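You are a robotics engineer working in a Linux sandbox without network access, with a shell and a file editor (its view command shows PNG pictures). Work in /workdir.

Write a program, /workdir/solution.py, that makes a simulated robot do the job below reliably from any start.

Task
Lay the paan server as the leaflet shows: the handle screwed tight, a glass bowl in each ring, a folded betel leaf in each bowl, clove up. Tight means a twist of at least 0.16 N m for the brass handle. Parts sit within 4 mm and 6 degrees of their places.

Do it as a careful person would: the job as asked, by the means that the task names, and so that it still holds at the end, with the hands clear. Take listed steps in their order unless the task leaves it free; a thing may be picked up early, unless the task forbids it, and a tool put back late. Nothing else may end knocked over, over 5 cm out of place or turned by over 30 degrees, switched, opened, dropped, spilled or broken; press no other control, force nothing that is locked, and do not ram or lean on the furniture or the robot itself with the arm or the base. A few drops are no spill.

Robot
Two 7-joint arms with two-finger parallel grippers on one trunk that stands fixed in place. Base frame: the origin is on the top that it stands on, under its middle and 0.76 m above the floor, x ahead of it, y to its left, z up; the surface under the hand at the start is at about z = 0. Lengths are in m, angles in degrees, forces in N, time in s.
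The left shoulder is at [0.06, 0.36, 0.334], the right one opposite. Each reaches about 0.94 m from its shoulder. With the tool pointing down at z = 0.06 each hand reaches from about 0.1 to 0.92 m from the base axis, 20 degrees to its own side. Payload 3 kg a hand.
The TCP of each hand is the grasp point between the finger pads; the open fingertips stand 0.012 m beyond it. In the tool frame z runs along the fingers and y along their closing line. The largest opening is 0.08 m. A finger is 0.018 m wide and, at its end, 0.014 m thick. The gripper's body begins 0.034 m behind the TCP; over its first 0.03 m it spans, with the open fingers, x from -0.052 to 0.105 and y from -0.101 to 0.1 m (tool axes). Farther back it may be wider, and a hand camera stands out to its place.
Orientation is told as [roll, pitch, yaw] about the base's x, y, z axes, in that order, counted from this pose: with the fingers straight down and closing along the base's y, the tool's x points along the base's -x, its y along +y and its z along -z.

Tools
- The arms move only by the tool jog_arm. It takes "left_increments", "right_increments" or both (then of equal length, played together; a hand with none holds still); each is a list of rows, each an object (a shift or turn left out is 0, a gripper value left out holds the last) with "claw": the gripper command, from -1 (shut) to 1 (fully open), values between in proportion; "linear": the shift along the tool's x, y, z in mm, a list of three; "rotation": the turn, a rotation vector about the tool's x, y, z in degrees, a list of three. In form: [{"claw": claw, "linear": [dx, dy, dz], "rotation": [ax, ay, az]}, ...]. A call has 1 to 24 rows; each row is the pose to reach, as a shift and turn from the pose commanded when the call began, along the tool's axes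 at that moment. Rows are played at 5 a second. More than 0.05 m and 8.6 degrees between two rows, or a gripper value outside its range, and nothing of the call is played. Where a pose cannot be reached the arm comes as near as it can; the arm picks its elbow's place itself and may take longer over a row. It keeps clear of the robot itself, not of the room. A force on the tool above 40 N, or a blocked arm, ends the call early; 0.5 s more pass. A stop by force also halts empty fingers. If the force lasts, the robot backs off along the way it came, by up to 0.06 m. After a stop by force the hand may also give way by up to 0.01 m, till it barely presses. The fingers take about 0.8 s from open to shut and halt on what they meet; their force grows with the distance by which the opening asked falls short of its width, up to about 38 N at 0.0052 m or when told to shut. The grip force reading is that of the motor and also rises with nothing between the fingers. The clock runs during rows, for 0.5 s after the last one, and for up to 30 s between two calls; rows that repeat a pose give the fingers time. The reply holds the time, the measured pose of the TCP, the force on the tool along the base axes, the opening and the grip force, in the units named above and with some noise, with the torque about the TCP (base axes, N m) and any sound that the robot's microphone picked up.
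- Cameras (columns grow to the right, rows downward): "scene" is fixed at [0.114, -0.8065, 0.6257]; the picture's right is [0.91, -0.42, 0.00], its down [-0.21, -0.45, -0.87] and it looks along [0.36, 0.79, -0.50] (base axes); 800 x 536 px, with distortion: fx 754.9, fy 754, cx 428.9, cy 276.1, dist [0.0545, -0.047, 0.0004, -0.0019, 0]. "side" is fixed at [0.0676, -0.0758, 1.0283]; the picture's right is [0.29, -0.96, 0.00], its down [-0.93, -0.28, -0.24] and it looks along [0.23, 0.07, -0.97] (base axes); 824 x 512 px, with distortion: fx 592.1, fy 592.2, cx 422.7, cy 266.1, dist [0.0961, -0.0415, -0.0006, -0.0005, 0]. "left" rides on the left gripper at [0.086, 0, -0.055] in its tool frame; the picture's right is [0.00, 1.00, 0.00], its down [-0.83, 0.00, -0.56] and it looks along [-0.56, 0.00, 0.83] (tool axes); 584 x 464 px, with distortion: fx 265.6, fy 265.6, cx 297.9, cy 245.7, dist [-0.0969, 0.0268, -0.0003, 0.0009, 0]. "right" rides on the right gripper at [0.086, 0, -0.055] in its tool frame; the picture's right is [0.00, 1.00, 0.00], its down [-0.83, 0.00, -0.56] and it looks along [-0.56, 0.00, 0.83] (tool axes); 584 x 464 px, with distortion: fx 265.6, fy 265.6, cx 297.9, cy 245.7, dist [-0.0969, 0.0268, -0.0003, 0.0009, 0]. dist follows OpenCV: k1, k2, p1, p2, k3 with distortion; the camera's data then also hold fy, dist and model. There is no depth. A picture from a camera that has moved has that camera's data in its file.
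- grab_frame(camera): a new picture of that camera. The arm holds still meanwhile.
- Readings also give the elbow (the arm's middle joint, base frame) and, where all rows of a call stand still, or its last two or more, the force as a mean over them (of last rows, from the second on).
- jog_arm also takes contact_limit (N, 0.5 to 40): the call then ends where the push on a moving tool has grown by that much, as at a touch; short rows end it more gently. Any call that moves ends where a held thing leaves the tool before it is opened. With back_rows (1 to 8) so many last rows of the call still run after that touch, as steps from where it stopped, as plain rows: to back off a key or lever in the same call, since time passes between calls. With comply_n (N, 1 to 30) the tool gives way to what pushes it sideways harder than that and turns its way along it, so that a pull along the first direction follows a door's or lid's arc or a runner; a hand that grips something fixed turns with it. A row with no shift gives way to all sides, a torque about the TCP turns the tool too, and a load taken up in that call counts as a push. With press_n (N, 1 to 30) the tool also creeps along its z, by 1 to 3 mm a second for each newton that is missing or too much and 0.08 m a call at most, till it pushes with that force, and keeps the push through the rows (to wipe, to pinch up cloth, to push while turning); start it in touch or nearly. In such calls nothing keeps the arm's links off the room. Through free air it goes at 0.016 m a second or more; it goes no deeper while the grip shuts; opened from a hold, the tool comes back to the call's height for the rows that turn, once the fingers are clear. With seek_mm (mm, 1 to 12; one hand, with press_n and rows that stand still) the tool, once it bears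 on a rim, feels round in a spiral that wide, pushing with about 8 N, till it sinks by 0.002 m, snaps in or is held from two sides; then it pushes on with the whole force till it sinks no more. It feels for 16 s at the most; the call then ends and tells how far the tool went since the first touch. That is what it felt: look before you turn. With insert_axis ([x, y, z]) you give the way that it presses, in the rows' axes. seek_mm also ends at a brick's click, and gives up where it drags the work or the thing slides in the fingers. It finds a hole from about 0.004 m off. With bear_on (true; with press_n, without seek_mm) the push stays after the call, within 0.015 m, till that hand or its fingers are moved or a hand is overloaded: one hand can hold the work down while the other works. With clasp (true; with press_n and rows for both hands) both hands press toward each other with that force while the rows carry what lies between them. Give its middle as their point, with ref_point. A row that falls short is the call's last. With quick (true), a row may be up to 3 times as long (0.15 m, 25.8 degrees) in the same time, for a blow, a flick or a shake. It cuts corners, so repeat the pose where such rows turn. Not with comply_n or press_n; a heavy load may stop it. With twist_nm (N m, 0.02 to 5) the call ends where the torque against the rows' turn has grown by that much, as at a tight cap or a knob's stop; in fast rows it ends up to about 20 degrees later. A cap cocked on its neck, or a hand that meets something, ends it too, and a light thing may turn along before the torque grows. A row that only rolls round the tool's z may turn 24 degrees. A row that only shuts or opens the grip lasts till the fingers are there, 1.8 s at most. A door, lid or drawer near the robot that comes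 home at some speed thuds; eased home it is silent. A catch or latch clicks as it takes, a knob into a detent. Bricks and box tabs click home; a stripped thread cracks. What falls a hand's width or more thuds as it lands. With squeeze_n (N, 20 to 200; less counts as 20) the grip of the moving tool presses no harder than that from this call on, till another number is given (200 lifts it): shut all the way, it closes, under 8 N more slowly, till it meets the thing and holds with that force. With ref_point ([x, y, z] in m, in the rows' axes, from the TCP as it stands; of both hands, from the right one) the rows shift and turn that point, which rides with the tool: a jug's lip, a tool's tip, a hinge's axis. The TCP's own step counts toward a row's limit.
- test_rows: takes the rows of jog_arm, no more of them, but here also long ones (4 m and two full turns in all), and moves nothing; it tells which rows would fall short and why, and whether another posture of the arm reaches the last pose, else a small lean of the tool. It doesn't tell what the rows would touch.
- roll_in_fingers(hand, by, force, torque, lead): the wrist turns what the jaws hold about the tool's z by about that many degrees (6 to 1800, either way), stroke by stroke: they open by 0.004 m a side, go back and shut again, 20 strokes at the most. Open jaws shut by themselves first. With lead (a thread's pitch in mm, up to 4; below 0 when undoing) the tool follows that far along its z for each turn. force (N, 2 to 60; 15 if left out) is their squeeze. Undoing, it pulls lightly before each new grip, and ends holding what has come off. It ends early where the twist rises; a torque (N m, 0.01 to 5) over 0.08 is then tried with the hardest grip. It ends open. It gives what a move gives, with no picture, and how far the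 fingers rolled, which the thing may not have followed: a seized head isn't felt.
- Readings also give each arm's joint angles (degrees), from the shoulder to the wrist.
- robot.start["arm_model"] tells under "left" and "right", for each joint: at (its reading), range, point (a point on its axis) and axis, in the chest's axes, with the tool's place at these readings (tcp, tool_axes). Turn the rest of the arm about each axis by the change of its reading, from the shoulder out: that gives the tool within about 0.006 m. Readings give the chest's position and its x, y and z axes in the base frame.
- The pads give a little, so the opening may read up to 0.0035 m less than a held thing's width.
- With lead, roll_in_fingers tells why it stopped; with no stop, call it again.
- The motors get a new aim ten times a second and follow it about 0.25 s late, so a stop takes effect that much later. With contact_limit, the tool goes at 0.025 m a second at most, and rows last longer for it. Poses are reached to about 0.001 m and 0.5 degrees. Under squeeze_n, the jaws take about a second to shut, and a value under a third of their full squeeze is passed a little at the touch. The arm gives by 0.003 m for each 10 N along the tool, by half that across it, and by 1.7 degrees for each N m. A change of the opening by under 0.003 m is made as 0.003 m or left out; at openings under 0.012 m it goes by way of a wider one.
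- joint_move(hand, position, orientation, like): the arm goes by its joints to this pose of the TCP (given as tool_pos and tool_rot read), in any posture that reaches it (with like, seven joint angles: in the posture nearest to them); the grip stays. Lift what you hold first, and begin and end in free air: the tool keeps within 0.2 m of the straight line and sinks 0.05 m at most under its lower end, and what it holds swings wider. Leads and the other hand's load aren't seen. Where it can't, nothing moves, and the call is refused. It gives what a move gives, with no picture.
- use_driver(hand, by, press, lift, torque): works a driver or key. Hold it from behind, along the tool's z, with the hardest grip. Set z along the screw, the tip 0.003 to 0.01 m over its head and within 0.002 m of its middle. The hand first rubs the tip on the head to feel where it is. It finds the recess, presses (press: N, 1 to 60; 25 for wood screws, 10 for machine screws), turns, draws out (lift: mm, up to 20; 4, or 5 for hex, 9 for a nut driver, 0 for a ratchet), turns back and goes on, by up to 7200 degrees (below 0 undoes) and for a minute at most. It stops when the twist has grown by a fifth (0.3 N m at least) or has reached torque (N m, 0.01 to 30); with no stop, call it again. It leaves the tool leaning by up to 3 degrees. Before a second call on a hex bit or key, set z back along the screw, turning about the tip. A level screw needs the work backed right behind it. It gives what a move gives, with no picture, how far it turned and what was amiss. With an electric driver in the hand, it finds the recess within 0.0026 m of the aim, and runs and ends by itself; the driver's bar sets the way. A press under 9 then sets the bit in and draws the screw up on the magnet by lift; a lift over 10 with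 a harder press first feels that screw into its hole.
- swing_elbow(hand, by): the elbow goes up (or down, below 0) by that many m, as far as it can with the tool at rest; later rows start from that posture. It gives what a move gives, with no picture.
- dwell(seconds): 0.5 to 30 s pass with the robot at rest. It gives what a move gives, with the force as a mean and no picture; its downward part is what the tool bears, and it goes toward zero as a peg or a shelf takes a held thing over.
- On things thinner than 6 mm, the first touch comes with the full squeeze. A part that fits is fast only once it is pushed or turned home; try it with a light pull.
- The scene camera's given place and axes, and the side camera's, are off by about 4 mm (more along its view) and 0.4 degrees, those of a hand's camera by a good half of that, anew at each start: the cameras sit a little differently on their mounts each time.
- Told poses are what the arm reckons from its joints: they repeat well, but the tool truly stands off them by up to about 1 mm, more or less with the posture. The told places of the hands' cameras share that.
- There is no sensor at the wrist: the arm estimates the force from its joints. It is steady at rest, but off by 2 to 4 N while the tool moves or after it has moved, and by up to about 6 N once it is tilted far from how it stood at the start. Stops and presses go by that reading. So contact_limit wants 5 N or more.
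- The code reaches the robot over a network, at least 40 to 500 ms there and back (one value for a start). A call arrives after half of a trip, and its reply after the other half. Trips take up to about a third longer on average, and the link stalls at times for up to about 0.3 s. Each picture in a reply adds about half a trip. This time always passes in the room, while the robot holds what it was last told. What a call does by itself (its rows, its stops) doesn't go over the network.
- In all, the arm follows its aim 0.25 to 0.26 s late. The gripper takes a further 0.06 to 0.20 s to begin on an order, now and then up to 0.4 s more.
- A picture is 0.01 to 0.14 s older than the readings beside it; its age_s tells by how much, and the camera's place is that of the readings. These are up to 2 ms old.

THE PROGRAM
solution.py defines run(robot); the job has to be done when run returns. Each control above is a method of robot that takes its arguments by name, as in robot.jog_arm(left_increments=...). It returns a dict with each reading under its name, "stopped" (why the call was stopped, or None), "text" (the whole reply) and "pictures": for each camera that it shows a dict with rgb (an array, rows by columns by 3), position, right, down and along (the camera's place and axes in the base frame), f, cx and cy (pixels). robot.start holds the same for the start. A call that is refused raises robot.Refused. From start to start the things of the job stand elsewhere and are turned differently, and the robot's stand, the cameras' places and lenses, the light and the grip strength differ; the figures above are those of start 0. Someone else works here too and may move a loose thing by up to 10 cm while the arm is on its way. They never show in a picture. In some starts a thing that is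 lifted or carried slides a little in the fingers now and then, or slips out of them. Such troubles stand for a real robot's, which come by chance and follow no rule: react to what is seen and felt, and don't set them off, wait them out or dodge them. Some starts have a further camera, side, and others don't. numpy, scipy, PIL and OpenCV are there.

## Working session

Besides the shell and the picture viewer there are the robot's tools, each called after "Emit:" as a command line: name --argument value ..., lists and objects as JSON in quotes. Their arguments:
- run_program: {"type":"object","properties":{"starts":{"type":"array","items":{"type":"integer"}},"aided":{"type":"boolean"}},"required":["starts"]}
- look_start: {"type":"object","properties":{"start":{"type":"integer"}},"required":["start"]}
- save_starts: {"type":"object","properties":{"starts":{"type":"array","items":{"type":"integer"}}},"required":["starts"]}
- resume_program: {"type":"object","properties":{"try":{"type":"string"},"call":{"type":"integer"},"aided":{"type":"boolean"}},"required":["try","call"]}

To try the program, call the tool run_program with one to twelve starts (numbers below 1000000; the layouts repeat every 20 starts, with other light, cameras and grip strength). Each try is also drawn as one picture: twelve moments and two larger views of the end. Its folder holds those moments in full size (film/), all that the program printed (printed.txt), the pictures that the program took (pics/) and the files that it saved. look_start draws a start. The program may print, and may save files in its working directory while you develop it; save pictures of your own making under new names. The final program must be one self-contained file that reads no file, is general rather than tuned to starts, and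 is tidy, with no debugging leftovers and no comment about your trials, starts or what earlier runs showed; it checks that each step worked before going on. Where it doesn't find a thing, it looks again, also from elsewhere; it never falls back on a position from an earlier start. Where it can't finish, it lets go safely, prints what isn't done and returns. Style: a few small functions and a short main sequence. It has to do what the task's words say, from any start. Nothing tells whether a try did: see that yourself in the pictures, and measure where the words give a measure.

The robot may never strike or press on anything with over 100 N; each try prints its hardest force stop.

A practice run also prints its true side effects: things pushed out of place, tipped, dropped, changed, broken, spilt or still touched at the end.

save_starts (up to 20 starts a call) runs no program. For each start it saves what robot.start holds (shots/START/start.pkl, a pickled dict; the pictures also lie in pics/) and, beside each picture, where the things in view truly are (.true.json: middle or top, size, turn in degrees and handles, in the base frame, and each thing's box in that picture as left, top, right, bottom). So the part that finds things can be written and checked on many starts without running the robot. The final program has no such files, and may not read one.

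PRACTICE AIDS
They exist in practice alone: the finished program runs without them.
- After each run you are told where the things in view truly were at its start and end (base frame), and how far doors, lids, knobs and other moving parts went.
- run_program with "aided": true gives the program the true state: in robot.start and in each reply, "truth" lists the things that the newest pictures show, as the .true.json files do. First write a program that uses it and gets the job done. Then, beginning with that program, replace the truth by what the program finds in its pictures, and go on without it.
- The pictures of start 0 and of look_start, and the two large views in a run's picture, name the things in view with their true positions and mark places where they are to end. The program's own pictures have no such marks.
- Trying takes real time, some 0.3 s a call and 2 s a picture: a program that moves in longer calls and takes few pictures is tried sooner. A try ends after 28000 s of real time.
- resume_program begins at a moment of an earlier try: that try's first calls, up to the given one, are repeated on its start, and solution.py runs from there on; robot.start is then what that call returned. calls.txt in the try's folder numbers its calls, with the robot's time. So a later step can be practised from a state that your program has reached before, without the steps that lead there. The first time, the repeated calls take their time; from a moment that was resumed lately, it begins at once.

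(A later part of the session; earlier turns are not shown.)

```bash
cd /workdir && cat build.sh && wc -l src/*.py && cat src/a_geo.py src/a_shape.py
```

```text
cd /workdir/src; cat a_geo.py a_shape.py b_view.py b_see.py c_arm.py d_plan.py e_job.py "$@" > ../solution.py; python3 -m py_compile ../solution.py; wc -l ../solution.py
  145 src/a_geo.py
   97 src/a_shape.py
  301 src/b_see.py
   87 src/b_view.py
  161 src/c_arm.py
   47 src/collect.py
    2 src/d_bowl.py
    2 src/d_handle.py
    1 src/d_leaf.py
    1 src/d_none.py
  159 src/d_plan.py
   89 src/dev.py
  400 src/e_job.py
    3 src/res.py
   22 src/throw.py
   58 src/x1.py
   24 src/x2.py
   19 src/x3.py
    8 src/x4.py
   28 src/x5.py
 1654 total
"""Lay the paan server: screw on the handle, seat three bowls, put a leaf in each.

Lengths are in m and angles in degrees. A pose is a 4 x 4 matrix in the base frame;
a part's own frame has its origin under its middle and z along its upright axis.
"""
import contextlib
import copy
import heapq
import itertools
from collections import namedtuple

import cv2
import numpy as np
from scipy import ndimage, signal
from scipy.optimize import least_squares
from scipy.spatial.transform import Rotation

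# Sizes of the things.
BOARD_TOP = 0.008
PLATE_RADIUS, PLATE_TOP = 0.112, 0.016
RING_SPREAD, RING_RADIUS, RING_FOOT, RING_TOP = 0.063, 0.0426, 0.018, 0.0323
THREAD_TOP, HANDLE_SEAT, THREAD_PITCH_MM = 0.024, 0.019, 1.25
HANDLE_LENGTH, KNOB_MIDDLE = 0.125, 0.112
RIM_RADIUS, RIM_HEIGHT, BOWL_SLANT, BOWL_FLOOR = 0.0462, 0.053, 12.5, 0.006
CUP_RADIUS, CUP_HEIGHT = 0.035, 0.04
LEAF_WAIST, LEAF_TOP, CLOVE_HEAD = 0.0115, 0.019, 0.0225

# The hand: its axes when it points down, and its camera in the tool frame.
DOWN = np.diag([-1.0, 1.0, -1.0])
SHUT = 0.0015  # no part is thinner
CAMERA_AT = np.array([0.086, 0.0, -0.055])
CAMERA_ALONG = np.array([-0.563, 0.0, 0.826])


class Setback(Exception):
    """A step did not work; the scene has to be looked at again."""


class NoGrip(Setback):
    """A part can't be taken as it lies."""


def succeeds(action, *arguments):
    try:
        action(*arguments)
    except Setback as setback:
        print("Setback:", setback)
        return False
    return True


# ---------------------------------------------------------------- geometry

def turn(yaw=0.0, pitch=0.0, roll=0.0):
    return Rotation.from_euler("xyz", [roll, pitch, yaw], degrees=True).as_matrix()


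def frame(place=(0, 0, 0), axes=np.eye(3)):
    pose = np.eye(4)
    pose[:3, :3], pose[:3, 3] = axes, place
    return pose


def tool(place, yaw=0.0, pitch=0.0, roll=0.0):
    return frame(place, turn(yaw, pitch, roll) @ DOWN)


def nudge(values):
    """The small motion given by a shift in mm and a rotation vector."""
    values = np.asarray(values, float)
    return frame(values[:3] / 1000, cv2.Rodrigues(np.radians(values[3:]))[0])


def inverse(pose):
    return np.linalg.inv(pose)


def carried(pose, points):
    return np.asarray(points) @ pose[:3, :3].T + pose[:3, 3]


def raised(pose, by):
    return frame(pose[:3, 3] + [0, 0, by], pose[:3, :3])


def at_least(pose, height):
    return raised(pose, max(0.0, height - pose[2, 3]))


def backed(pose, height):
    """A tool pose drawn back along its fingers, but not too flatly, till it is that high."""
    slant = -pose[:2, 2] / max(-pose[2, 2], 2 * np.linalg.norm(pose[:2, 2]))
    return frame(np.r_[slant, 1] * max(0.0, height - pose[2, 3])) @ pose


def wrap(angle, period=360):
    return (angle + period / 2) % period - period / 2


def bearing(vector):
    return np.degrees(np.arctan2(vector[1], vector[0]))


def tilt(pose):
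    return np.degrees(np.arccos(np.clip(pose[2, 2], -1, 1)))


def apart(a, b):
    """The level distance between two poses."""
    return np.linalg.norm(a[:2, 3] - b[:2, 3])


def gap(a, b):
    """The distance and the angle between two poses."""
    cosine = (np.trace(a[:3, :3].T @ b[:3, :3]) - 1) / 2
    return np.linalg.norm(a[:3, 3] - b[:3, 3]), np.degrees(np.arccos(np.clip(cosine, -1, 1)))


def close(a, b, distance, angle):
    return bool(np.all(np.array(gap(a, b)) <= [distance, angle]))


def circle(radius, height=0.0, count=24):
    angles = np.arange(count) * 2 * np.pi / count
    return np.c_[radius * np.cos(angles), radius * np.sin(angles), np.full(count, height)]


def block(xs, ys, zs, step=0.012):
    """Points over the faces of a box."""
    sides = [np.linspace(a, b, int(abs(b - a) / step) + 2) for a, b in (xs, ys, zs)]
    points = np.array(list(itertools.product(*sides)))
    ends = np.array([xs, ys, zs]).T
    return points[(np.isclose(points, ends[0]) | np.isclose(points, ends[1])).any(1)]


def ring_seats(server):
    """The three places of the bowls, with x pointing away from the handle."""
    seat = frame([RING_SPREAD, 0, PLATE_TOP])
    return [server @ frame(axes=turn(yaw)) @ seat for yaw in (0, 120, 240)]


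def aimed(point, distance, yaw, pitch):
    """The tool pose whose camera looks at a point from that far away."""
    axes = turn(yaw, pitch) @ DOWN
    return frame(point - axes @ (CAMERA_AT + distance * CAMERA_ALONG), axes)


# ---------------------------------------------------------------- shapes

Shape = namedtuple("Shape", "colour pieces")  # convex pieces, each given by points on it


def lathe(*profile, count=32):
    return np.vstack([circle(radius, height, count) for radius, height in profile])


def pillow(*levels):
    """A stack of rounded triangles, each by its height, its corners' reach and their rounding."""
    ways = circle(1, 0, 36) @ turn(5)
    corners = circle(1, 0, 3)[np.argmax(ways @ circle(1, 0, 3).T, 1)]
    return np.vstack([corners * (reach - rounding) + ways * rounding + [0, 0, height]
                      for height, reach, rounding in levels])


def finger(opening):
    """The corners of a finger's convex pieces, in the tool frame."""
    sections = [(0.012, 0.009, 0, 0.014), (-0.009, 0.010, 0, 0.017), (-0.034, 0.012, 0.002, 0.031)]
    corners = [[(x, opening / 2 + y, z) for x in (-half, half) for y in (inner, outer)]
               for z, half, inner, outer in sections]
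    return [np.array(a + b) for a, b in zip(corners, corners[1:])]


RING = lathe((RING_RADIUS, RING_FOOT - PLATE_TOP), (RING_RADIUS, RING_TOP - PLATE_TOP), count=48)
SERVER = Shape("brass", [carried(seat, RING) for seat in ring_seats(np.eye(4))])
HANDLE = Shape("brass", [
    lathe((0.0116, 0), (0.0117, 0.0165), (0.005, 0.022)),
    lathe((0.005, 0.022), (0.0036, 0.097)),
    lathe((0.0036, 0.097), (0.0135, 0.1022), (0.0136, 0.1215), (0.006, HANDLE_LENGTH))])
BOWL = Shape("shade", [circle(RIM_RADIUS, RIM_HEIGHT, 120)])
LEAF = Shape("green", [pillow(
    (0.0037, 0.0172, 0.0049), (0.0052, 0.0219, 0.0067), (0.0087, 0.025, 0.0074),
    (0.0121, 0.0253, 0.0083), (0.0153, 0.0246, 0.0075), (0.0183, 0.02, 0.0046)) @ turn(1.6)])
HAND = np.vstack([block((-0.02, 0.02), (-0.101, 0.101), (-0.11, -0.034)),
                  block((-0.052, 0.106), (-0.016, 0.016), (-0.09, -0.046)),
                  lathe(*[(0.05, -back) for back in np.arange(0.11, 0.28, 0.04)], count=12)])
WRIST = lathe((0.03, -0.055), (0.055, -0.03), (0.062, 0), (0.045, 0.045), count=12)


def finger_points(opening):
    """Points along the edges of both fingers, in the tool frame."""
    one = np.vstack([np.linspace(piece[:4], piece[4:], 4).reshape(-1, 3) for piece in finger(opening)])
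    return np.r_[one, one * [1, -1, 1]]


def clove_grip(yaw, lean):
    """A pinch on the clove's head. Fingers that lean take it near their corner, which keeps them off the leaf."""
    sine, cosine = np.sin(np.radians(lean)), np.cos(np.radians(lean))
    aside = np.sign(lean) * 0.009 - (0.0044 - 0.0033 * cosine) / sine if lean else 0.0
    grip = tool([0, 0, CLOVE_HEAD], yaw, lean) @ frame([aside, 0, -0.0087])
    back = 0.47 * lean * (abs(lean) > 30)  # a bowl has no room for all of a steep lean; the leaf settles by itself
    settle = frame([0, 0, 0.0003 * abs(back)], turn(yaw, -back) @ turn(-yaw))
    return Grip(grip, abs(lean) / 10, settle)


def side_grip(yaw, lean, roll, back):
    """A light hold on a leaf's corner and the side across from it. The leaf is let go tilted back by so much."""
    settle = frame([0, 0, LEAF_WAIST + 0.0003 * back], turn(yaw, -back * np.sign(lean)) @ turn(-yaw))
    return Grip(tool([0.004, 0, LEAF_WAIST], yaw, lean, roll) @ frame([0, 0, -0.008]),
                abs(lean) / 30 + abs(roll) / 10 + back / 15, settle @ frame([0, 0, -LEAF_WAIST]))


# How each kind of part is handled.
#   grips: tool poses in the part's frame, each with a cost and with the part's pose, from its place, when let go
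#   turns: yaws that leave it looking the same; openings: to go round it, to hold it and to let it go
#   lift: its height over its place for a last look
#   play: how far it may move in the fingers, in mm along and degrees about the tool's axes, if at all
#   posts: upright cylinders about points of its axis that enclose it (height, radius, half length)
Grip = namedtuple("Grip", "pose cost settle", defaults=(0.0, np.eye(4)))
Kind = namedtuple("Kind", "name shape grips turns openings lift play posts")
HANDLES = Kind("handle", HANDLE,
               [Grip(tool([0, 0, KNOB_MIDDLE], 0, lean) @ frame([0, 0, -abs(lean) / 15000]), abs(lean) / 10)
                for lean in range(-99, 100, 11)],
               range(0, 360, 10), (0.04, 0.0, 0.045), 0.04, (2, 0.7, 6, 1, 4, 1),
               [(0.008, 0.012, 0.008), (0.112, 0.014, 0.013)] + [(h / 100, 0.006, 0.006) for h in range(2, 10)])
BOWLS = Kind("bowl", BOWL,
             [Grip(tool([0, -0.0435 * side, 0.043], 0, 0, BOWL_SLANT * side)) for side in (1, -1)],
             range(0, 360, 15), (0.03, 0.0, 0.024), 0.035, (0.7, 0.4, 6, 1, 1.3, 0.7),
             [(0.008, 0.037, 0.008), (0.026, 0.044, 0.01), (0.045, 0.048, 0.009)])
LEAVES = Kind("leaf", LEAF,
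              [clove_grip(yaw, lean) for yaw in range(0, 120, 10) for lean in range(-66, 67, 11)],
              (0, 120, 240), (0.013, 0.00485, 0.013), 0.058, None, [(0.012, 0.025, 0.012)])
AWKWARD_LEAVES = LEAVES._replace(
    grips=[side_grip(yaw, lean, roll, back) for yaw in (90, -90) for lean in range(-150, 151, 10)
           for roll in range(-18, 19, 6) for back in (0, 30, 55, 72) if back <= abs(lean) <= back + 70],
    openings=(0.049, 0.0375, 0.049), lift=0.03)
LEAF_PLACE = frame([0, 0, BOWL_FLOOR], turn(30))  # from a ring's seat, turned as in the leaflet
OVERTURNED = frame([0, 0, 2 * LEAF_WAIST], turn(roll=180))
OVER_ALL = 0.18  # a height at which the empty hand clears the handle
SURVEY_HEIGHT = 0.33  # one at which it clears the leaflet too
LIFT = 0.03  # how far a part is raised before it is carried
SAG = 0.012  # how far it may slide down in the fingers on its way
HOVER = 0.047  # the hand's height over a grip for a last look
```

```bash
cd /workdir && cat src/b_view.py src/b_see.py
```

```text
# ---------------------------------------------------------------- pictures

class View:
    """A picture from a hand's camera, with maps of its brass, its green and what the hand hides."""

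    def __init__(self, picture, arm):
        self.arm, self.tool = arm, arm.pose
        axes = Rotation.from_matrix(np.c_[picture["right"], picture["down"], picture["along"]])
        self.told = frame(picture["position"], axes.as_matrix())
        self.focal = np.array([picture["f"], picture.get("fy", picture["f"])])
        self.middle = np.array([picture["cx"], picture["cy"]])
        self.distortion = np.array(picture.get("dist", np.zeros(5)), float)
        rgb = cv2.GaussianBlur(picture["rgb"].astype(np.float32), (0, 0), 0.6)
        red, green, blue = cv2.split(rgb / self.cast(rgb))
        bright = np.maximum(red, green) + 12
        warm, yellow = (red - green) / bright, (green - blue) / bright
        hue, strength = np.degrees(np.arctan2(warm, yellow)), np.hypot(warm, yellow)
        self.shade = np.log(green + 20)
        self.green = np.clip((-warm - 0.25 * np.abs(yellow)) / 0.17, 0, 1)
        self.brass = np.clip((strength - 0.08) / 0.26, 0, 1) * np.exp(-((hue - 23) / 17) ** 4)
        self.free = np.ones(rgb.shape[:2], np.float32)
        for side in (-1, 1):
            for piece in finger(arm.opening):
                self.paint(self.free, carried(self.tool, piece * [1, side, 1]), 0)
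        self.free[int(self.project(carried(self.tool, [0.02, 0, -0.034]))[1]):] = 0
        self.free = cv2.erode(self.free, np.ones((11, 11)), borderValue=0)

    @staticmethod
    def cast(rgb):
        """The tint that the picture gives to grey things."""
        colours = rgb[::4, ::4].reshape(-1, 3) + 1
        colours = colours / colours.mean(1, keepdims=True)
        tint = np.median(rgb[-12:].reshape(-1, 3) + 1, 0)
        tint /= tint.mean()
        for _ in range(4):
            weights = np.exp(-((colours - tint) ** 2).sum(1) / 0.005) + 1e-9
            tint = np.average(colours, 0, weights)
        return tint.astype(np.float32)

    @property
    def pose(self):
        return self.told @ self.arm.mount

    def project(self, points):
        pose = self.pose
        local = (np.asarray(points) - pose[:3, 3]) @ pose[:3, :3]
        x, y = np.moveaxis(np.clip(local[..., :2] / np.maximum(local[..., 2:], 1e-3), -3, 3), -1, 0)
        k1, k2, p1, p2, k3 = self.distortion
        r = x * x + y * y
        gain = 1 + r * (k1 + r * (k2 + r * k3)) + 2 * (p1 * y + p2 * x)
        gain = np.where(r < 2.5, gain, 1)
        return np.stack([x * gain + p2 * r, y * gain + p1 * r], -1) * self.focal + self.middle

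    def on_level(self, pixels, height):
        """Where the rays through these pixels meet a level."""
        plain = (np.reshape(pixels, (-1, 1, 2)) - self.middle) / self.focal
        plain = cv2.undistortPoints(plain, np.eye(3), self.distortion)[:, 0]
        pose = self.pose
        rays = np.c_[plain, np.ones(len(plain))] @ pose[:3, :3].T
        return pose[:3, 3] + rays * (height - pose[2, 3]) / np.minimum(rays[:, 2:], -1e-3)

    def sample(self, image, pixels):
        pixels = np.asarray(pixels, np.float32)
        rows = pixels.reshape(-1, pixels.shape[-2], 2)
        return cv2.remap(image, rows, None, cv2.INTER_LINEAR).reshape(pixels.shape[:-1])

    def shows(self, points):
        return self.sample(self.free, self.project(points)) > 0.99

    def scale(self, point):
        """Pixels for each metre at that place."""
        return self.focal[0] / max((point - self.pose[:3, 3]) @ self.pose[:3, 2], 0.02)

    def paint(self, image, points, value):
        cv2.fillConvexPoly(image, cv2.convexHull(np.rint(self.project(points)).astype(np.int32)), value)

    def without(self, server):
        """The same view with the server's own brass left out, so that the handle stands clear of it."""
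        other = copy.copy(self)
        other.free = self.free.copy()
        other.paint(other.free, carried(server, circle(0.016, RING_FOOT)), 0)
        for ring in SERVER.pieces:
            for foot, top in zip(*np.split(self.project(carried(server, ring)).astype(int), 2)):
                cv2.line(other.free, foot.tolist(), top.tolist(), 0, 10)
        return other


# ---------------------------------------------------------------- fitting shapes to pictures

UPRIGHT = (30, 30, 0, 0, 0, 30)  # how far a pose may be off: in mm along, in degrees about x, y, z
LYING = (30, 30, 8, 15, 15, 40)
Fit = namedtuple("Fit", "pose match")


def square_to(loop):
    """Unit vectors across a closed line of pixels."""
    across = (np.roll(loop, -1, 0) - np.roll(loop, 1, 0))[:, ::-1] * [1, -1]
    return across / (np.linalg.norm(across, axis=1, keepdims=True) + 1e-9)


def outline(view, shape, pose, count=60):
    """The shape's points on its visible silhouette, their pixels and the ways out from there."""
    covered, parts = np.zeros_like(view.free), []
    for piece in shape.pieces:
        pixels = view.project(carried(pose, piece))
        order = cv2.convexHull(pixels.astype(np.float32), returnPoints=False)[:, 0]
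        loop = np.c_[piece, pixels][np.r_[order, order[0]]]
        walked = np.r_[0, np.cumsum(np.linalg.norm(np.diff(loop[:, 3:], axis=0), axis=1))]
        stops = np.linspace(0, walked[-1], count, endpoint=False)
        even = np.array([np.interp(stops, walked, column) for column in loop.T]).T
        parts.append(np.c_[even, square_to(even[:, 3:])])
        view.paint(covered, carried(pose, piece), 1)
    points, pixels, out = np.split(np.vstack(parts), [3, 5], 1)
    keep = (view.sample(covered, pixels + 2.5 * out) < 0.5) & (view.sample(view.free, pixels) > 0.99)
    return points[keep], pixels[keep], out[keep]


def edges(view, shape, pose, reach):
    """Pair the silhouette with the places near it where the shape's colour ends."""
    points, pixels, out = outline(view, shape, pose)
    if not len(points):
        return points, pixels, out, np.zeros(0, bool)
    span = 3 + reach * view.scale(carried(pose, points.mean(0)))
    steps = np.arange(-span - 2, span + 2, 0.5)
    lines = pixels[:, None] + steps[:, None] * out[:, None]
    colour, shade = view.sample(getattr(view, shape.colour), lines), view.sample(view.shade, lines)
    fall = np.maximum(colour[:, :-8] - colour[:, 8:], 0)
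    sharp = np.abs(shade[:, 3:-5] - shade[:, 5:-3]) + np.maximum(colour[:, 3:-5] - colour[:, 5:-3], 0)
    steps = steps[4:-4]
    weights = (fall * sharp * np.exp(-0.5 * (steps / span) ** 2)) ** 2 + 1e-12
    weights *= np.abs(steps - steps[weights.argmax(1), None]) <= 1.5
    shift = weights @ steps / weights.sum(1)
    return points, pixels + shift[:, None] * out, out, (weights * fall).sum(1) > 0.25 * weights.sum(1)


def rim_edges(view, shape, pose, reach):
    """Pair a glass rim with the thin dark line near it."""
    points = shape.pieces[0]
    pixels = view.project(carried(pose, points))
    out, scale = square_to(pixels), np.array([view.scale(point) for point in carried(pose, points)])
    steps = np.arange(-reach - 0.005, reach + 0.005, 0.0004)
    lines = pixels[:, None] + steps[:, None] * (scale[:, None] * out)[:, None]
    by_hand = carried(inverse(view.tool) @ pose, points)
    free = (view.sample(view.free, pixels) > 0.99) | np.all(np.abs(by_hand - [0.03, 0, 0]) < [0.018, 0.04, 0.03], 1)
    shade = view.sample(view.shade, lines)
    free &= view.sample(view.brass, lines).min(1) < 0.6
    dark = np.tanh(8 * (shade[:, :-12] - shade[:, 6:-6])) + np.tanh(8 * (shade[:, 12:] - shade[:, 6:-6]))
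    dark = ndimage.gaussian_filter(dark * free[:, None], (2.5, 1), mode=("wrap", "nearest"))
    best = np.argmax(dark * np.exp(-0.3 * (steps[6:-6] / steps[-7]) ** 2), 1)
    rows = np.arange(len(points))
    return [column[free] for column in (points, lines[rows, best + 6], out, dark[rows, best] > 0.5)]


def fit(views, shape, guess, slack, reach=0.006, calibrate=False):
    """Move a shape till its silhouette suits the pictures; on request, also the camera's mount."""
    arm, pair = views[0].arm, rim_edges if shape.colour == BOWL.colour else edges
    slack = np.r_[slack, 0.5, np.array([2.5, 2.5, 3.5, 0.3, 0.3, 0.3]) * calibrate]
    values, loose = np.zeros(13), slack > 0

    def misses(unknown):
        values[loose] = unknown
        if calibrate:
            arm.mount = nudge(values[7:])
        pose = guess @ nudge(values[:6])
        return np.concatenate([np.where(found, ((view.project(carried(pose, points)) - pixels) * out)
                                        .sum(1) - values[6], 9)
                               for view, (points, pixels, out, found) in zip(views, pairs)])

    def cost(unknown):
        miss = misses(unknown)
        return np.r_[miss / (1 + (miss / softness) ** 2) ** 0.35, 2 * unknown / slack[loose]]

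    for part, softness in ((1, 6), (0.7, 3), (0.4, 1.5), (0.15, 1), (0.05, 0.7)):
        pairs = [pair(view, shape, guess @ nudge(values[:6]), reach * part) for view in views]
        left = misses(least_squares(cost, values[loose], max_nfev=8).x)
    return Fit(guess @ nudge(values[:6]), (np.abs(left) < 1.5).sum() / max(len(left), 20))


# ---------------------------------------------------------------- finding things

class Chart:
    """A level square of the table, onto which pictures are laid."""

    def __init__(self, middle, half, cell):
        steps = np.arange(-int(half / cell), int(half / cell) + 1) * cell
        self.middle, self.cell = np.asarray(middle)[:2], cell
        self.places = np.dstack(np.meshgrid(steps, steps, indexing="ij")) + self.middle

    def of(self, view, image, height):
        points = np.dstack([self.places, np.full(self.places.shape[:2], height)])
        return view.sample(image, view.project(points))

    def blend(self, views, images, height):
        total = sum(self.of(view, image * view.free, height) for view, image in zip(views, images))
        return total / np.maximum(sum(self.of(view, view.free, height) for view in views), 1)

    def peaks(self, score, within, floor, spacing, most):
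        """The best places and their scores, each well away from the others."""
        score, found = score * (np.linalg.norm(self.places - self.middle, axis=2) < within), []
        while len(found) < most and score.max() > floor:
            place = self.places[np.unravel_index(score.argmax(), score.shape)]
            found.append((place, score.max()))
            score[np.linalg.norm(self.places - place, axis=2) < spacing] = floor
        return found


def find_brass(views, shape, core, beside, stances, slack, near, within):
    """Fit a shape wherever its core points fall on brass and the points beside it do not."""
    chart, layers, guesses = Chart(near, within + 0.11, 0.003), {}, []
    weights = np.r_[np.full(len(core), 1 / len(core)), np.full(len(beside), -1 / len(beside))]
    for stance in stances:
        probes, score = carried(stance, np.r_[core, beside]), 0
        for height in set(probes[:, 2].round(2)):
            if height not in layers:
                layers[height] = chart.blend(views, [view.brass for view in views], height)
            on_level = weights * (probes[:, 2].round(2) == height)
            stencil = np.histogram2d(*probes[:, :2].T, np.arange(-45.5, 46) * chart.cell, weights=on_level)[0]
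            score = score + cv2.filter2D(layers[height], -1, stencil, borderType=cv2.BORDER_CONSTANT)
        guesses += [(value, frame([*place, 0]) @ stance)
                    for place, value in chart.peaks(score, within, 0.15, 0.03, 3)]
    guesses.sort(key=lambda guess: -guess[0])
    return best_of(fit(views, shape, guess, slack) for _, guess in guesses[:3])


def best_of(fits):
    return max(fits, key=lambda found: found.match, default=Fit(None, 0))


def find_server(views, near, within):
    """The server, known by its three brass rings."""
    core, inside, outside = (np.vstack([carried(seat, circle(radius, 0.012, 60))
                                        for seat in ring_seats(np.eye(4))]) for radius in (0.041, 0.025, 0.055))
    stances = [frame(axes=turn(yaw)) for yaw in range(-60, 60, 5)]
    return find_brass(views, SERVER, core, np.r_[inside, outside], stances, UPRIGHT, near, within)


def find_handle(views, near, within):
    """The handle, standing or else lying."""
    core = np.outer([0.005, 0.012, 0.04, 0.06, 0.08, 0.104, 0.11, 0.118], [0, 0, 1])
    beside = np.r_[core + [0, 0.027, 0], core - [0, 0.027, 0]]
    standing = [frame([0, 0, BOARD_TOP]), frame([0, 0, HANDLE_SEAT])]
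    found = find_brass(views, HANDLE, core, beside, standing, (30, 30, 4, 1, 1, 0), near, within)
    if found.match > 0.6:
        return found
    lying = [frame([0, 0, 0.02], turn(yaw, 90)) @ frame([0, 0, -0.06]) for yaw in range(0, 360, 8)]
    return best_of([found, find_brass(views, HANDLE, core, beside, lying, (10, 30, 30, 20, 10, 0), near, within)])


def grain(shade):
    """The way that edges and dark lines run at each cell, as a complex number of twice that angle."""
    smooth = cv2.GaussianBlur(shade, (0, 0), 0.8)
    down, across = np.gradient(smooth - cv2.GaussianBlur(shade, (0, 0), 3))
    xx, yy, xy = (cv2.Sobel(smooth, -1, *order) / 4 for order in ((0, 2), (2, 0), (1, 1)))
    edge, line = (down + 1j * across) ** 2, xx - yy + 2j * xy
    dark = np.clip((xx + yy) / (np.abs(line) + 1e-6), 0, 1)
    return edge / (np.abs(edge) + 0.012 ** 2) + dark * line / (np.abs(line) + 0.015)


def find_rims(views, radius, middle, spread, count):
    """Rims of that size, the plainest first. Each comes from many guesses, of which the best are varied again.

    A guess is a place and a rotation vector in radians; the spread tells how far these may be off the middle.
    """
    grains = [ndimage.gaussian_filter(grain(view.shade) * view.free * (1 - view.brass), 0.8) for view in views]
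    chance = np.random.default_rng(0)

    def score(rims):
        points = rims[:, None, :3] + circle(radius) @ Rotation.from_rotvec(-rims[:, 3:]).as_matrix()
        total, seen = 0, 0
        for view, ways in zip(views, grains):
            pixels = view.project(points)
            along = (np.roll(pixels, -1, 1) - np.roll(pixels, 1, 1)) @ [1, 1j]
            columns, rows = np.clip(np.rint(pixels).astype(int), 0, np.flip(ways.shape) - 1).T
            total += np.real(ways[rows, columns].T * np.exp(2j * np.angle(along)))
            seen += view.free[rows, columns].T
        return np.sort((total / np.maximum(seen, 2)).reshape(-1, 8, 3).mean(2))[:, :6].mean(1)

    guesses = np.r_[middle, 0, 0, 0] + chance.uniform(-1, 1, (count, 6)) * spread
    guesses = guesses[np.argsort(-score(guesses))]
    jolts = np.outer(np.arange(8) / 4, np.minimum(spread, [0.0015, 0.0015, 0.002, 0.05, 0.05, 0]))
    for _ in range(7):
        rims = guesses
        for keep in count // np.array([75, 150, 250, 400, 700, 1000, 1000]):
            rims = (rims[:keep, None] + chance.normal(size=(keep, 8, 6)) * jolts).reshape(-1, 6)
            rims = rims[np.argsort(-score(rims))]
        yield Fit(frame(rims[0, :3], Rotation.from_rotvec(rims[0, 3:]).as_matrix()), score(rims[:1])[0])
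        guesses = guesses[np.linalg.norm(guesses[:, :2] - rims[0, :2], axis=1) > 1.5 * radius]


def find_bowls(views, near):
    """Glass bowls, also ones that lean on an edge."""
    for rim, _ in find_rims(views, RIM_RADIUS, [*near, RIM_HEIGHT + 0.01], (0.26, 0.33, 0.011, 0.55, 0.55, 0), 150000):
        found = fit(views, BOWL, rim @ frame([0, 0, -RIM_HEIGHT]), (10, 10, 10, 15, 15, 0), 0.003)
        flat = fit(views, BOWL, frame(rim[:3, 3] - [0, 0, RIM_HEIGHT]), (10, 10, 10, 0, 0, 0), 0.003)
        if found.match > 0.64:
            yield flat.pose if tilt(found.pose) < 6 or flat.match > found.match - 0.07 else found.pose


def find_cups(views, near):
    rims = find_rims(views, CUP_RADIUS, [*near, CUP_HEIGHT], (0.3, 0.45, 0, 0, 0, 0), 30000)
    return [raised(rim, -CUP_HEIGHT) for rim, score in rims if score > 0.52]


def flat_leaf(pose, server):
    """The pose of a leaf that has settled from this one: in a bowl, or on the plate, a board or the table."""
    middle = frame(carried(pose, [0, 0, LEAF_WAIST]), turn(bearing(pose[:, 0])))
    level = BOARD_TOP * (middle[2, 3] > LEAF_WAIST + 0.005)
    if apart(middle, server) < PLATE_RADIUS:
        level = PLATE_TOP + BOWL_FLOOR * any(apart(middle, seat) < RING_RADIUS for seat in ring_seats(server))
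    return raised(middle, level - middle[2, 3])


def fit_leaf(views, server, middle):
    """A leaf about that point, tilted or on its edge if it doesn't lie flat. Which face has the clove is left open."""
    def near(middle, axes):
        return fit(views, LEAF, frame(middle, axes) @ frame([0, 0, -LEAF_WAIST]), LYING, 0.01)

    found = best_of(near(middle, turn(yaw)) for yaw in (0, 40, -40))
    for lean, way in itertools.product((45, 90), range(0, 360, 45)):
        if found.match < 0.85:
            found = best_of([found, near([*carried(found.pose, [0, 0, LEAF_WAIST])[:2], middle[2]], turn(way, -lean))])
    pose = found.pose @ OVERTURNED if tilt(found.pose) > 90 else found.pose
    flat = fit(views, LEAF, flat_leaf(pose, server), UPRIGHT)
    return flat if tilt(pose) < 12 or flat.match > found.match - 0.05 else fit(views, LEAF, pose, LYING)


def find_leaves(views, server, near, within):
    """Fit a folded leaf to each green patch of about its size, the likeliest first."""
    chart = Chart(near, within + 0.04, 0.002)
    radii = np.linalg.norm(Chart((0, 0), 0.04, chart.cell).places, axis=2)
    core, beside = radii < 0.015, (radii > 0.03) & (radii < 0.04)
    green = chart.blend(views, [view.green for view in views], 0.025)
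    score = cv2.filter2D(green, -1, core / core.sum() - beside / beside.sum())
    return (fit_leaf(views, server, [*place, 0.023]) for place, _ in chart.peaks(score, within, 0.4, 0.03, 7))


def shows_leaf(view, leaf, before):
    """Whether the picture is green where a leaf at that pose shows, and one at the pose before it doesn't."""
    patch = np.zeros_like(view.free)
    view.paint(patch, carried(leaf, LEAF.pieces[0]), 1)
    view.paint(patch, carried(before, LEAF.pieces[0]), 0)
    green = view.green[patch * view.free > 0] > 0.3
    return green.sum() >= 0.3 * len(green) - 15


def facing(view, leaf):
    """How squarely a leaf turns its top (1) or its underside (-1) to the camera."""
    toward = view.pose[:3, 3] - leaf[:3, 3]
    return leaf[:3, 2] @ toward / np.linalg.norm(toward)


def shows_clove(view, leaf):
    """Whether a dull spot stands out of the green where a leaf at that pose has its clove."""
    spots = view.project(carried(leaf, lathe((0.001, CLOVE_HEAD), (0.0025, CLOVE_HEAD), count=12)))
    around = view.project(carried(leaf, circle(0.008, LEAF_TOP)))
    dull = view.sample(view.shade, spots) < np.median(view.sample(view.shade, around)) + 0.25
    return np.mean(dull & (view.sample(view.green, spots) < 0.4)) > 0.15


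def with_clove(views, leaf):
    """That pose or the overturned one, whichever puts the clove where the pictures have it."""
    view = max(views, key=lambda one: abs(facing(one, leaf)))
    front = leaf if facing(view, leaf) > 0 else leaf @ OVERTURNED
    return front if shows_clove(view, front) else front @ OVERTURNED


def find_stand(views, server):
    """How far ahead the leaflet's stand begins: its plain lower margin ends the cloth's pattern."""
    chart = Chart(server[:2, 3] + [0.26, -0.06], 0.13, 0.002)
    busy = [np.abs(np.gradient(chart.of(view, view.shade, 0.005), axis=1)) for view in views]
    seen = [chart.of(view, view.free, 0.005) for view in views]
    busy = np.sum(np.minimum(busy, 0.06) * seen, (0, 2)) / (np.sum(seen, (0, 2)) + 1)
    drop = [busy[row - 10:row].mean() / (busy[row:row + 6].mean() + 0.005) for row in range(10, len(busy) - 25)]
    return chart.places[10 + np.argmax(drop), 0, 0]


def find_held(view, shape, grip, slack):
    """A part between the fingers, where it may have slid or swung since the tool had that pose on it."""
    held = shape._replace(pieces=[carried(inverse(grip), piece) for piece in shape.pieces])
    found = fit([view], held, view.tool, slack, 0.004)
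    for slide, swing in [(0.8, 0), (1.7, 0), (0.3, 2), (0.3, -2), (1, 4.5), (1, -4.5)]:
        if found.match < 0.8:
            guess = view.tool @ nudge(np.multiply([0, 0, slide, 0, swing, 0], slack))
            slipped = fit([view], held, guess, slack, 0.004)
            found = slipped if slipped.match > found.match + 0.08 else found
    return found._replace(pose=found.pose @ inverse(grip))
```

```bash
cd /workdir && cat src/c_arm.py src/d_plan.py
```

```text
# ---------------------------------------------------------------- the arms

class Arm:
    """One arm with its gripper and camera."""

    def __init__(self, robot, hand):
        self.robot, self.hand = robot, hand
        self.side = 1 if hand == "left" else -1
        self.shoulder = np.add(robot.start["chest position"],
                               robot.start["arm_model"][hand]["point"][0])
        self.rest = tool([0.34, 0.62 * self.side, 0.36], 20 * self.side)
        self.mount, self.calibrated = np.eye(4), False
        self.read(robot.start)

    def read(self, reply):
        roll, pitch, yaw = reply[self.hand + "_tool_rot"]
        self.pose = tool(reply[self.hand + "_tool_pos"], yaw, pitch, roll)
        self.opening = reply[self.hand + "_grip_width"]
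        self.squeeze = reply[self.hand + "_grasp_force"]
        self.joints = reply[self.hand + "_joint angles"]

    def call(self, name, **arguments):
        try:
            reply = getattr(self.robot, name)(**arguments)
        except self.robot.Refused as refusal:
            raise Setback(f"{name} was refused ({refusal})") from None
        self.read(reply)
        return reply

    def look(self):
        picture = self.robot.grab_frame(camera=self.hand)["pictures"][self.hand]
        return View(picture, self)

    def polar(self, pose):
        """Bearing, radius and height about the shoulder, and the wrist's turn from mid range."""
        offset = pose[:2, 3] - self.shoulder[:2]
        twist = wrap(bearing(pose[:, 1]) - 90 - bearing(offset) + 45 * self.side)
        return np.array([bearing(offset), np.linalg.norm(offset), pose[2, 3], twist])

    def strain(self, pose):
        """0 for a pose well within the arm's reach, 1 at its limit."""
        along = pose[:3, 2]
        flange = pose[:3, 3] - 0.207 * along - self.shoulder
        axial = flange @ along
        stretch = np.hypot(np.linalg.norm(flange - axial * along) - 0.088, axial)
        return max(0.0, (0.29 - stretch) / 0.06, (stretch - 0.63) / 0.07, (abs(self.polar(pose)[3]) - 125) / 30)

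    def hull(self, pose):
        """Points over the hand and the wrist, without the fingers."""
        flange = carried(pose, [0, 0, -0.207])
        inward = np.cross(pose[:3, 2], np.cross(self.shoulder - flange, pose[:3, 2]))
        return np.r_[carried(pose, HAND), WRIST + flange + 0.088 * inward / np.linalg.norm(inward)]

    def posts(self):
        """What the other hand has to keep clear of while this arm rests: its foot, column and shoulder."""
        across = turn(bearing(self.rest[:3, 3] - self.shoulder) + 90)[:, 0]
        return [(*self.shoulder[:2], 0, 0.103, 0.168), (*self.shoulder, 0.075, 0.35)] + [
            (*self.shoulder + side * out * across, 0.07, half)
            for side in (1, -1) for out, half in ((0.07, 0.08), (0.045, 0.13))]

    def path(self, poses, step=0.035, angle=7.0):
        """Short steps through the poses, round the shoulder and within the wrist's range."""
        steps = []
        for a, b in zip(poses, poses[1:]):
            first, change = self.polar(a), self.polar(b) - self.polar(a)
            swing = change[0] + change[3]
            lean = Rotation.from_matrix((turn(swing) @ a[:3, :3]).T @ b[:3, :3]).as_rotvec()
            arc = np.radians(change[0]) * (first[1] + max(change[1], 0))
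            count = int(max(np.linalg.norm([arc, change[1], change[2]]) / step,
                            (abs(swing) + np.degrees(np.linalg.norm(lean))) / angle) + 0.999)
            for part in np.arange(1, count + 1) / max(count, 1):
                around, radius, height, _ = first + part * change
                place = turn(around) @ [radius, 0, height] + self.shoulder * [1, 1, 0]
                axes = turn(part * swing) @ a[:3, :3] @ cv2.Rodrigues(part * lean)[0]
                steps.append(frame(place, axes))
        return steps

    def rows(self, poses, opening=None):
        rows, rotation = [], np.zeros(3)
        for pose in poses:
            step = inverse(self.pose) @ pose
            rotation, before = Rotation.from_matrix(step[:3, :3]).as_rotvec(degrees=True), rotation
            if np.linalg.norm(rotation - before) > 180:  # go on past half a turn
                rotation *= 1 - 360 / np.linalg.norm(rotation)
            rows.append({"linear": (1000 * step[:3, 3]).tolist(), "rotation": rotation.tolist()})
            if opening is not None:
                rows[-1]["claw"] = float(np.clip(opening / 0.04 - 1, -1, 1))
        return {self.hand + "_increments": rows}

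    def reaches(self, *poses):
        steps = self.path([self.pose, *poses], 0.15, 45)
        if len(steps) > 24:
            steps = self.path([self.pose, *poses], 0.4, 100)[:24]
        try:
            return not steps or "short" not in self.robot.test_rows(**self.rows(steps))["text"]
        except self.robot.Refused:
            return False

    def jog(self, steps, opening=None, **options):
        """Play the steps. Gives the reason if the arm did not get to their end.

        A light grip on a soft thing can pass for its loss, so that stop counts only once the fingers have shut.
        """
        for _ in range(12):
            if not steps:
                return None
            stopped = self.call("jog_arm", **self.rows(steps[:24], opening), **options)["stopped"]
            if stopped and "left the tool" in stopped and self.opening > SHUT:
                steps = steps[np.argmin([np.dot(gap(self.pose, step), [1, 0.003]) for step in steps[:24]]):]
            elif stopped or not close(self.pose, steps[:24][-1], 0.012, 5):
                return stopped or "out of reach"
            else:
                steps = steps[24:]
        return "stopped again and again"

    def move(self, *poses, step=0.035, opening=None, **options):
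        """Go through the poses; not to arrive is a setback."""
        stopped = self.jog(self.path([self.pose, *poses], step) or poses[-1:], opening, **options)
        if stopped:
            raise Setback(f"the {self.hand} hand did not get there ({stopped})")
        if not close(self.pose, poses[-1], 0.002, 1):
            self.jog(poses[-1:])

    def feel(self, pose, enough=0.004):
        """Go slowly toward a pose nearby till something is touched; True if the tool got near enough.

        The force reading drifts, so a touch that comes too early has to be felt three times.
        """
        for _ in range(3):
            self.jog(self.path([self.pose, pose], 0.004), contact_limit=6)
            if close(self.pose, pose, enough, 3):
                return True
        return False

    def rise(self, height):
        """Go straight up or, where the robot itself is in the way, by a step forward."""
        low = at_least(self.pose, min(height, 0.11))
        corners = [frame([ahead, 0, 0]) @ low for ahead in (0, 0.05, 0.1)]
        ways = [[low, corner, at_least(corner, height)] for corner in corners]
        way = next((way for way in ways if self.reaches(*way)), ways[0])
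        self.jog(self.path([self.pose, *way], 0.015))

    def grip(self, opening):
        self.call("jog_arm", **{self.hand + "_increments": [{"claw": opening / 0.04 - 1}]})

    def take(self, opening):
        """Shut the fingers, or close them lightly to an opening, and anew while they don't bear on anything."""
        for attempt in range(16):
            if attempt:
                self.grip(opening + 0.004)
            self.grip(opening * (1 - 0.004 * attempt))
            self.call("dwell", seconds=0.6)
            if not opening or self.squeeze > 1.3 and self.opening < 1.08 * opening:
                return

    def straighten(self):
        """Bring the elbow of the resting arm upright again."""
        if abs(self.joints[2]) > 15:
            with contextlib.suppress(Setback):
                self.call("joint_move", hand=self.hand, position=self.rest[:3, 3].tolist(),
                          orientation=[0, 0, 20 * self.side], like=[-43, -20, 0, 140, 0, 60, -23])


# ---------------------------------------------------------------- the table and the room to move

Plan = namedtuple("Plan", "cost arm pick put grip")


def cheapest(plans):
    return sorted(plans, key=lambda plan: plan.cost)


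class Part:
    """A handle, bowl or leaf: where it last lay and, while it is held, the tool's pose on it."""

    def __init__(self, kind, pose):
        self.kind, self.pose, self.lift = kind, pose, kind.lift
        self.grip = self.first_grip = None

    def posts(self, pose):
        return [(*carried(pose, [0, 0, height]), radius, half) for height, radius, half in self.kind.posts]

    def hull(self, pose):
        sag = SAG if self.kind.play else 0.0
        return np.vstack([lathe((radius, -half - sag), (radius, half), count=16) + (x, y, z)
                          for x, y, z, radius, half in self.posts(pose)])


class Table:
    """What has been seen on the table."""

    def __init__(self, arms):
        self.fixtures = [(0.03, 0, 0, 0.06, 0.12)] + [post for arm in arms for post in arm.posts()]
        self.server, self.stand, self.parts, self.cups = None, np.inf, [], []

    def read(self, views):
        """Find everything anew in pictures that together show the table from above."""
        self.find_server(views)
        if self.stand == np.inf:
            self.stand = find_stand(views, self.server)
        middle, self.parts = self.server[:2, 3], []
        handles = (pose for pose, match in [find_handle(views, middle, 0.45)] if match > 0.55)
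        leaves = (pose for pose, match in find_leaves(views, self.server, middle, 0.45)
                  if match > 0.7 or apart(pose, self.server) < PLATE_RADIUS + 0.02)
        for kind, poses in ((HANDLES, handles), (LEAVES, leaves), (BOWLS, find_bowls(views, middle))):
            new = (pose for pose in poses if pose[0, 3] < self.stand and not self.at(kind, pose))
            for pose in itertools.islice(new, 3):
                self.parts.append(Part(kind, pose))
        self.cups = [pose for pose in find_cups(views, middle)
                     if apart(pose, self.server) > PLATE_RADIUS and not self.at(BOWLS, pose, 0.04)]

    def find_server(self, views):
        found = find_server(views, (0.33, 0.03), 0.3)
        if found.match < 0.3:
            raise Setback("the server is not in sight")
        self.server = found.pose

    def all(self, kind):
        return [part for part in self.parts if part.kind is kind]

    def at(self, kind, place, within=0.03):
        """A part of that kind whose top is over that place, if there is one."""
        top = frame([0, 0, kind.posts[-1][0]])
        return next((part for part in self.all(kind) if apart(part.pose @ top, place) < within), None)

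    def posts(self, *skip):
        """The things in the way, as upright cylinders: middle, radius and half height."""
        posts = self.fixtures + [(*cup[:3, 3], CUP_RADIUS + 0.003, CUP_HEIGHT) for cup in self.cups]
        if self.server is not None:
            posts.append((*self.server[:3, 3], PLATE_RADIUS, PLATE_TOP))
            posts += [(*seat[:2, 3], 0, RING_RADIUS, RING_TOP) for seat in ring_seats(self.server)]
        for part in self.parts:
            if part not in skip:
                posts += part.posts(part.pose)
        return np.array(posts)

    def around(self, part, pose):
        """The things in the way of a hand on a part at that pose; of a bowl that it lies in, only the rim."""
        bowl = self.at(BOWLS, pose)
        rim = carried(bowl.pose, circle(RIM_RADIUS, RIM_HEIGHT, 36)) if bowl and bowl is not part else []
        return np.vstack([self.posts(part, bowl), *[(*point, 0.002, 0.002) for point in rim]])

    def room(self, points, posts):
        """The least distance of the points from the posts and from the leaning leaflet."""
        offsets = points[:, None] - posts[:, :3]
        beside = np.hypot(offsets[..., 0], offsets[..., 1]) - posts[:, 3]
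        over = np.abs(offsets[..., 2]) - posts[:, 4]
        stand = np.maximum(self.stand + 0.25 * points[:, 2] - points[:, 0], points[:, 2] - 0.28)
        return min(np.maximum(beside, over).min(), stand.min())

    def cost(self, arm, poses, opening, posts):
        """How awkward the worst of the poses is for the arm; infinite if one does not fit."""
        strain = max(arm.strain(pose) for pose in poses)
        if strain > 1:
            return np.inf
        hand = np.vstack([arm.hull(pose) for pose in poses])
        fingers = np.vstack([carried(pose, finger_points(opening)) for pose in poses])
        room = min(self.room(np.r_[hand, fingers], posts), hand[:, 2].min() - 0.01, 4 * fingers[:, 2].min())
        low = max(0.0, BOARD_TOP + 0.002 - fingers[:, 2].min())
        tight, skewed = max(0.0, 1 - room / 0.015), max(0.0, abs(poses[0][2, 1]) - 0.25)
        return np.inf if room < 0.001 else 2 * strain ** 2 + 6 * tight ** 2 + 300 * low + 20 * skewed

    def plans(self, arm, part, place, blocked):
        """The ways for an arm to take a part and set it in a place, leaving out grips that were blocked."""
        kind, plans = part.kind, []
        here, there = (self.around(part, pose) for pose in (part.pose, place))

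        def ends(pose, grip, posts):
            for one in (pose @ frame(axes=turn(yaw)) @ grip for yaw in kind.turns):
                cost = self.cost(arm, [one, raised(one, HOVER)], kind.openings[0], posts)
                if cost < np.inf:
                    yield cost, arm.polar(one)[3], one

        for grip, awkward, settle in kind.grips:
            picks = [end for end in ends(part.pose, grip, here)
                     if not any(close(end[2], pose, 0.006, 8) for pose in blocked)]
            for cost, last, put in picks and ends(place, settle @ grip, there):
                plans += cheapest(Plan(awkward + cost + more + (abs(first - last) + abs(first) / 3) / 250,
                                       arm, pick, put, grip) for more, first, pick in picks)[:1]
        return cheapest(plans)[:20]

    def easiest(self, plans, part):
        """The plans that have a clear way, each with that way; easy ones with a low way first."""
        queue = sorted((plan.cost, index, None) for index, plan in enumerate(plans))
        while queue:
            cost, index, way = heapq.heappop(queue)
            _, arm, pick, put, grip = plans[index]
            start, goal = raised(pick, min(LIFT, part.lift)), raised(put, part.lift)
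            if way:
                yield plans[index], way
            elif way := next(self.routes(arm, start, goal, part, grip), None):
                heapq.heappush(queue, (cost + 30 * (way[0] - goal)[2, 3], index, way))

    def routes(self, arm, start, goal, load=None, grip=None):
        """Clear ways to the goal, each by its corners: low ones with a load, else above everything."""
        posts, fingers = self.posts(load), finger_points(load.kind.openings[0] if load else 0.08)

        def room(pose):
            held = [load.hull(pose @ inverse(grip))] if load else []
            return self.room(np.vstack([arm.hull(pose), carried(pose, fingers), *held]), posts)

        if close(start, goal, 0.015, 8) or load and close(start, goal, 0.025, 180) and all(
                self.room(arm.hull(pose), posts) > 0.004 for pose in arm.path([start, goal], 0.01, 5)):
            yield [goal]
        lowest = max(start[2, 3], goal[2, 3]) if load else OVER_ALL
        needed = np.clip(min(room(at_least(end, lowest)) for end in (start, goal)) - 0.003, 0.005, 0.015)
        ways = [(at_least, []), (backed, [])] + [(at_least, [bend]) for bend in (self.bends(goal, grip) if load else ())]
        for height, (lifted, bend) in itertools.product(lowest + np.arange(0, 0.17, 0.02), ways):
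            corners = [lifted(pose, height) for pose in (start, *bend, goal)]
            if all(room(pose) > needed and (not bend or arm.strain(pose) < 0.9)
                   for spacing in (0.07, 0.012) for pose in arm.path(corners, spacing, 400 * spacing)[::-1]):
                yield corners + [goal]

    def bends(self, goal, grip):
        """Poses from which a load can come round the server's handle to its goal."""
        end = (goal @ inverse(grip))[:3, 3]
        outward = bearing(end - self.server[:3, 3])
        for swing, radius, side, follow in itertools.product((25, 55, 90), (0.095, 0.135), (1, -1), (0, 1)):
            place = self.server[:3, 3] + turn(outward + swing * side) @ [radius, 0, end[2]]
            yield frame(place, turn(swing * side * follow)) @ frame(-end) @ goal
```

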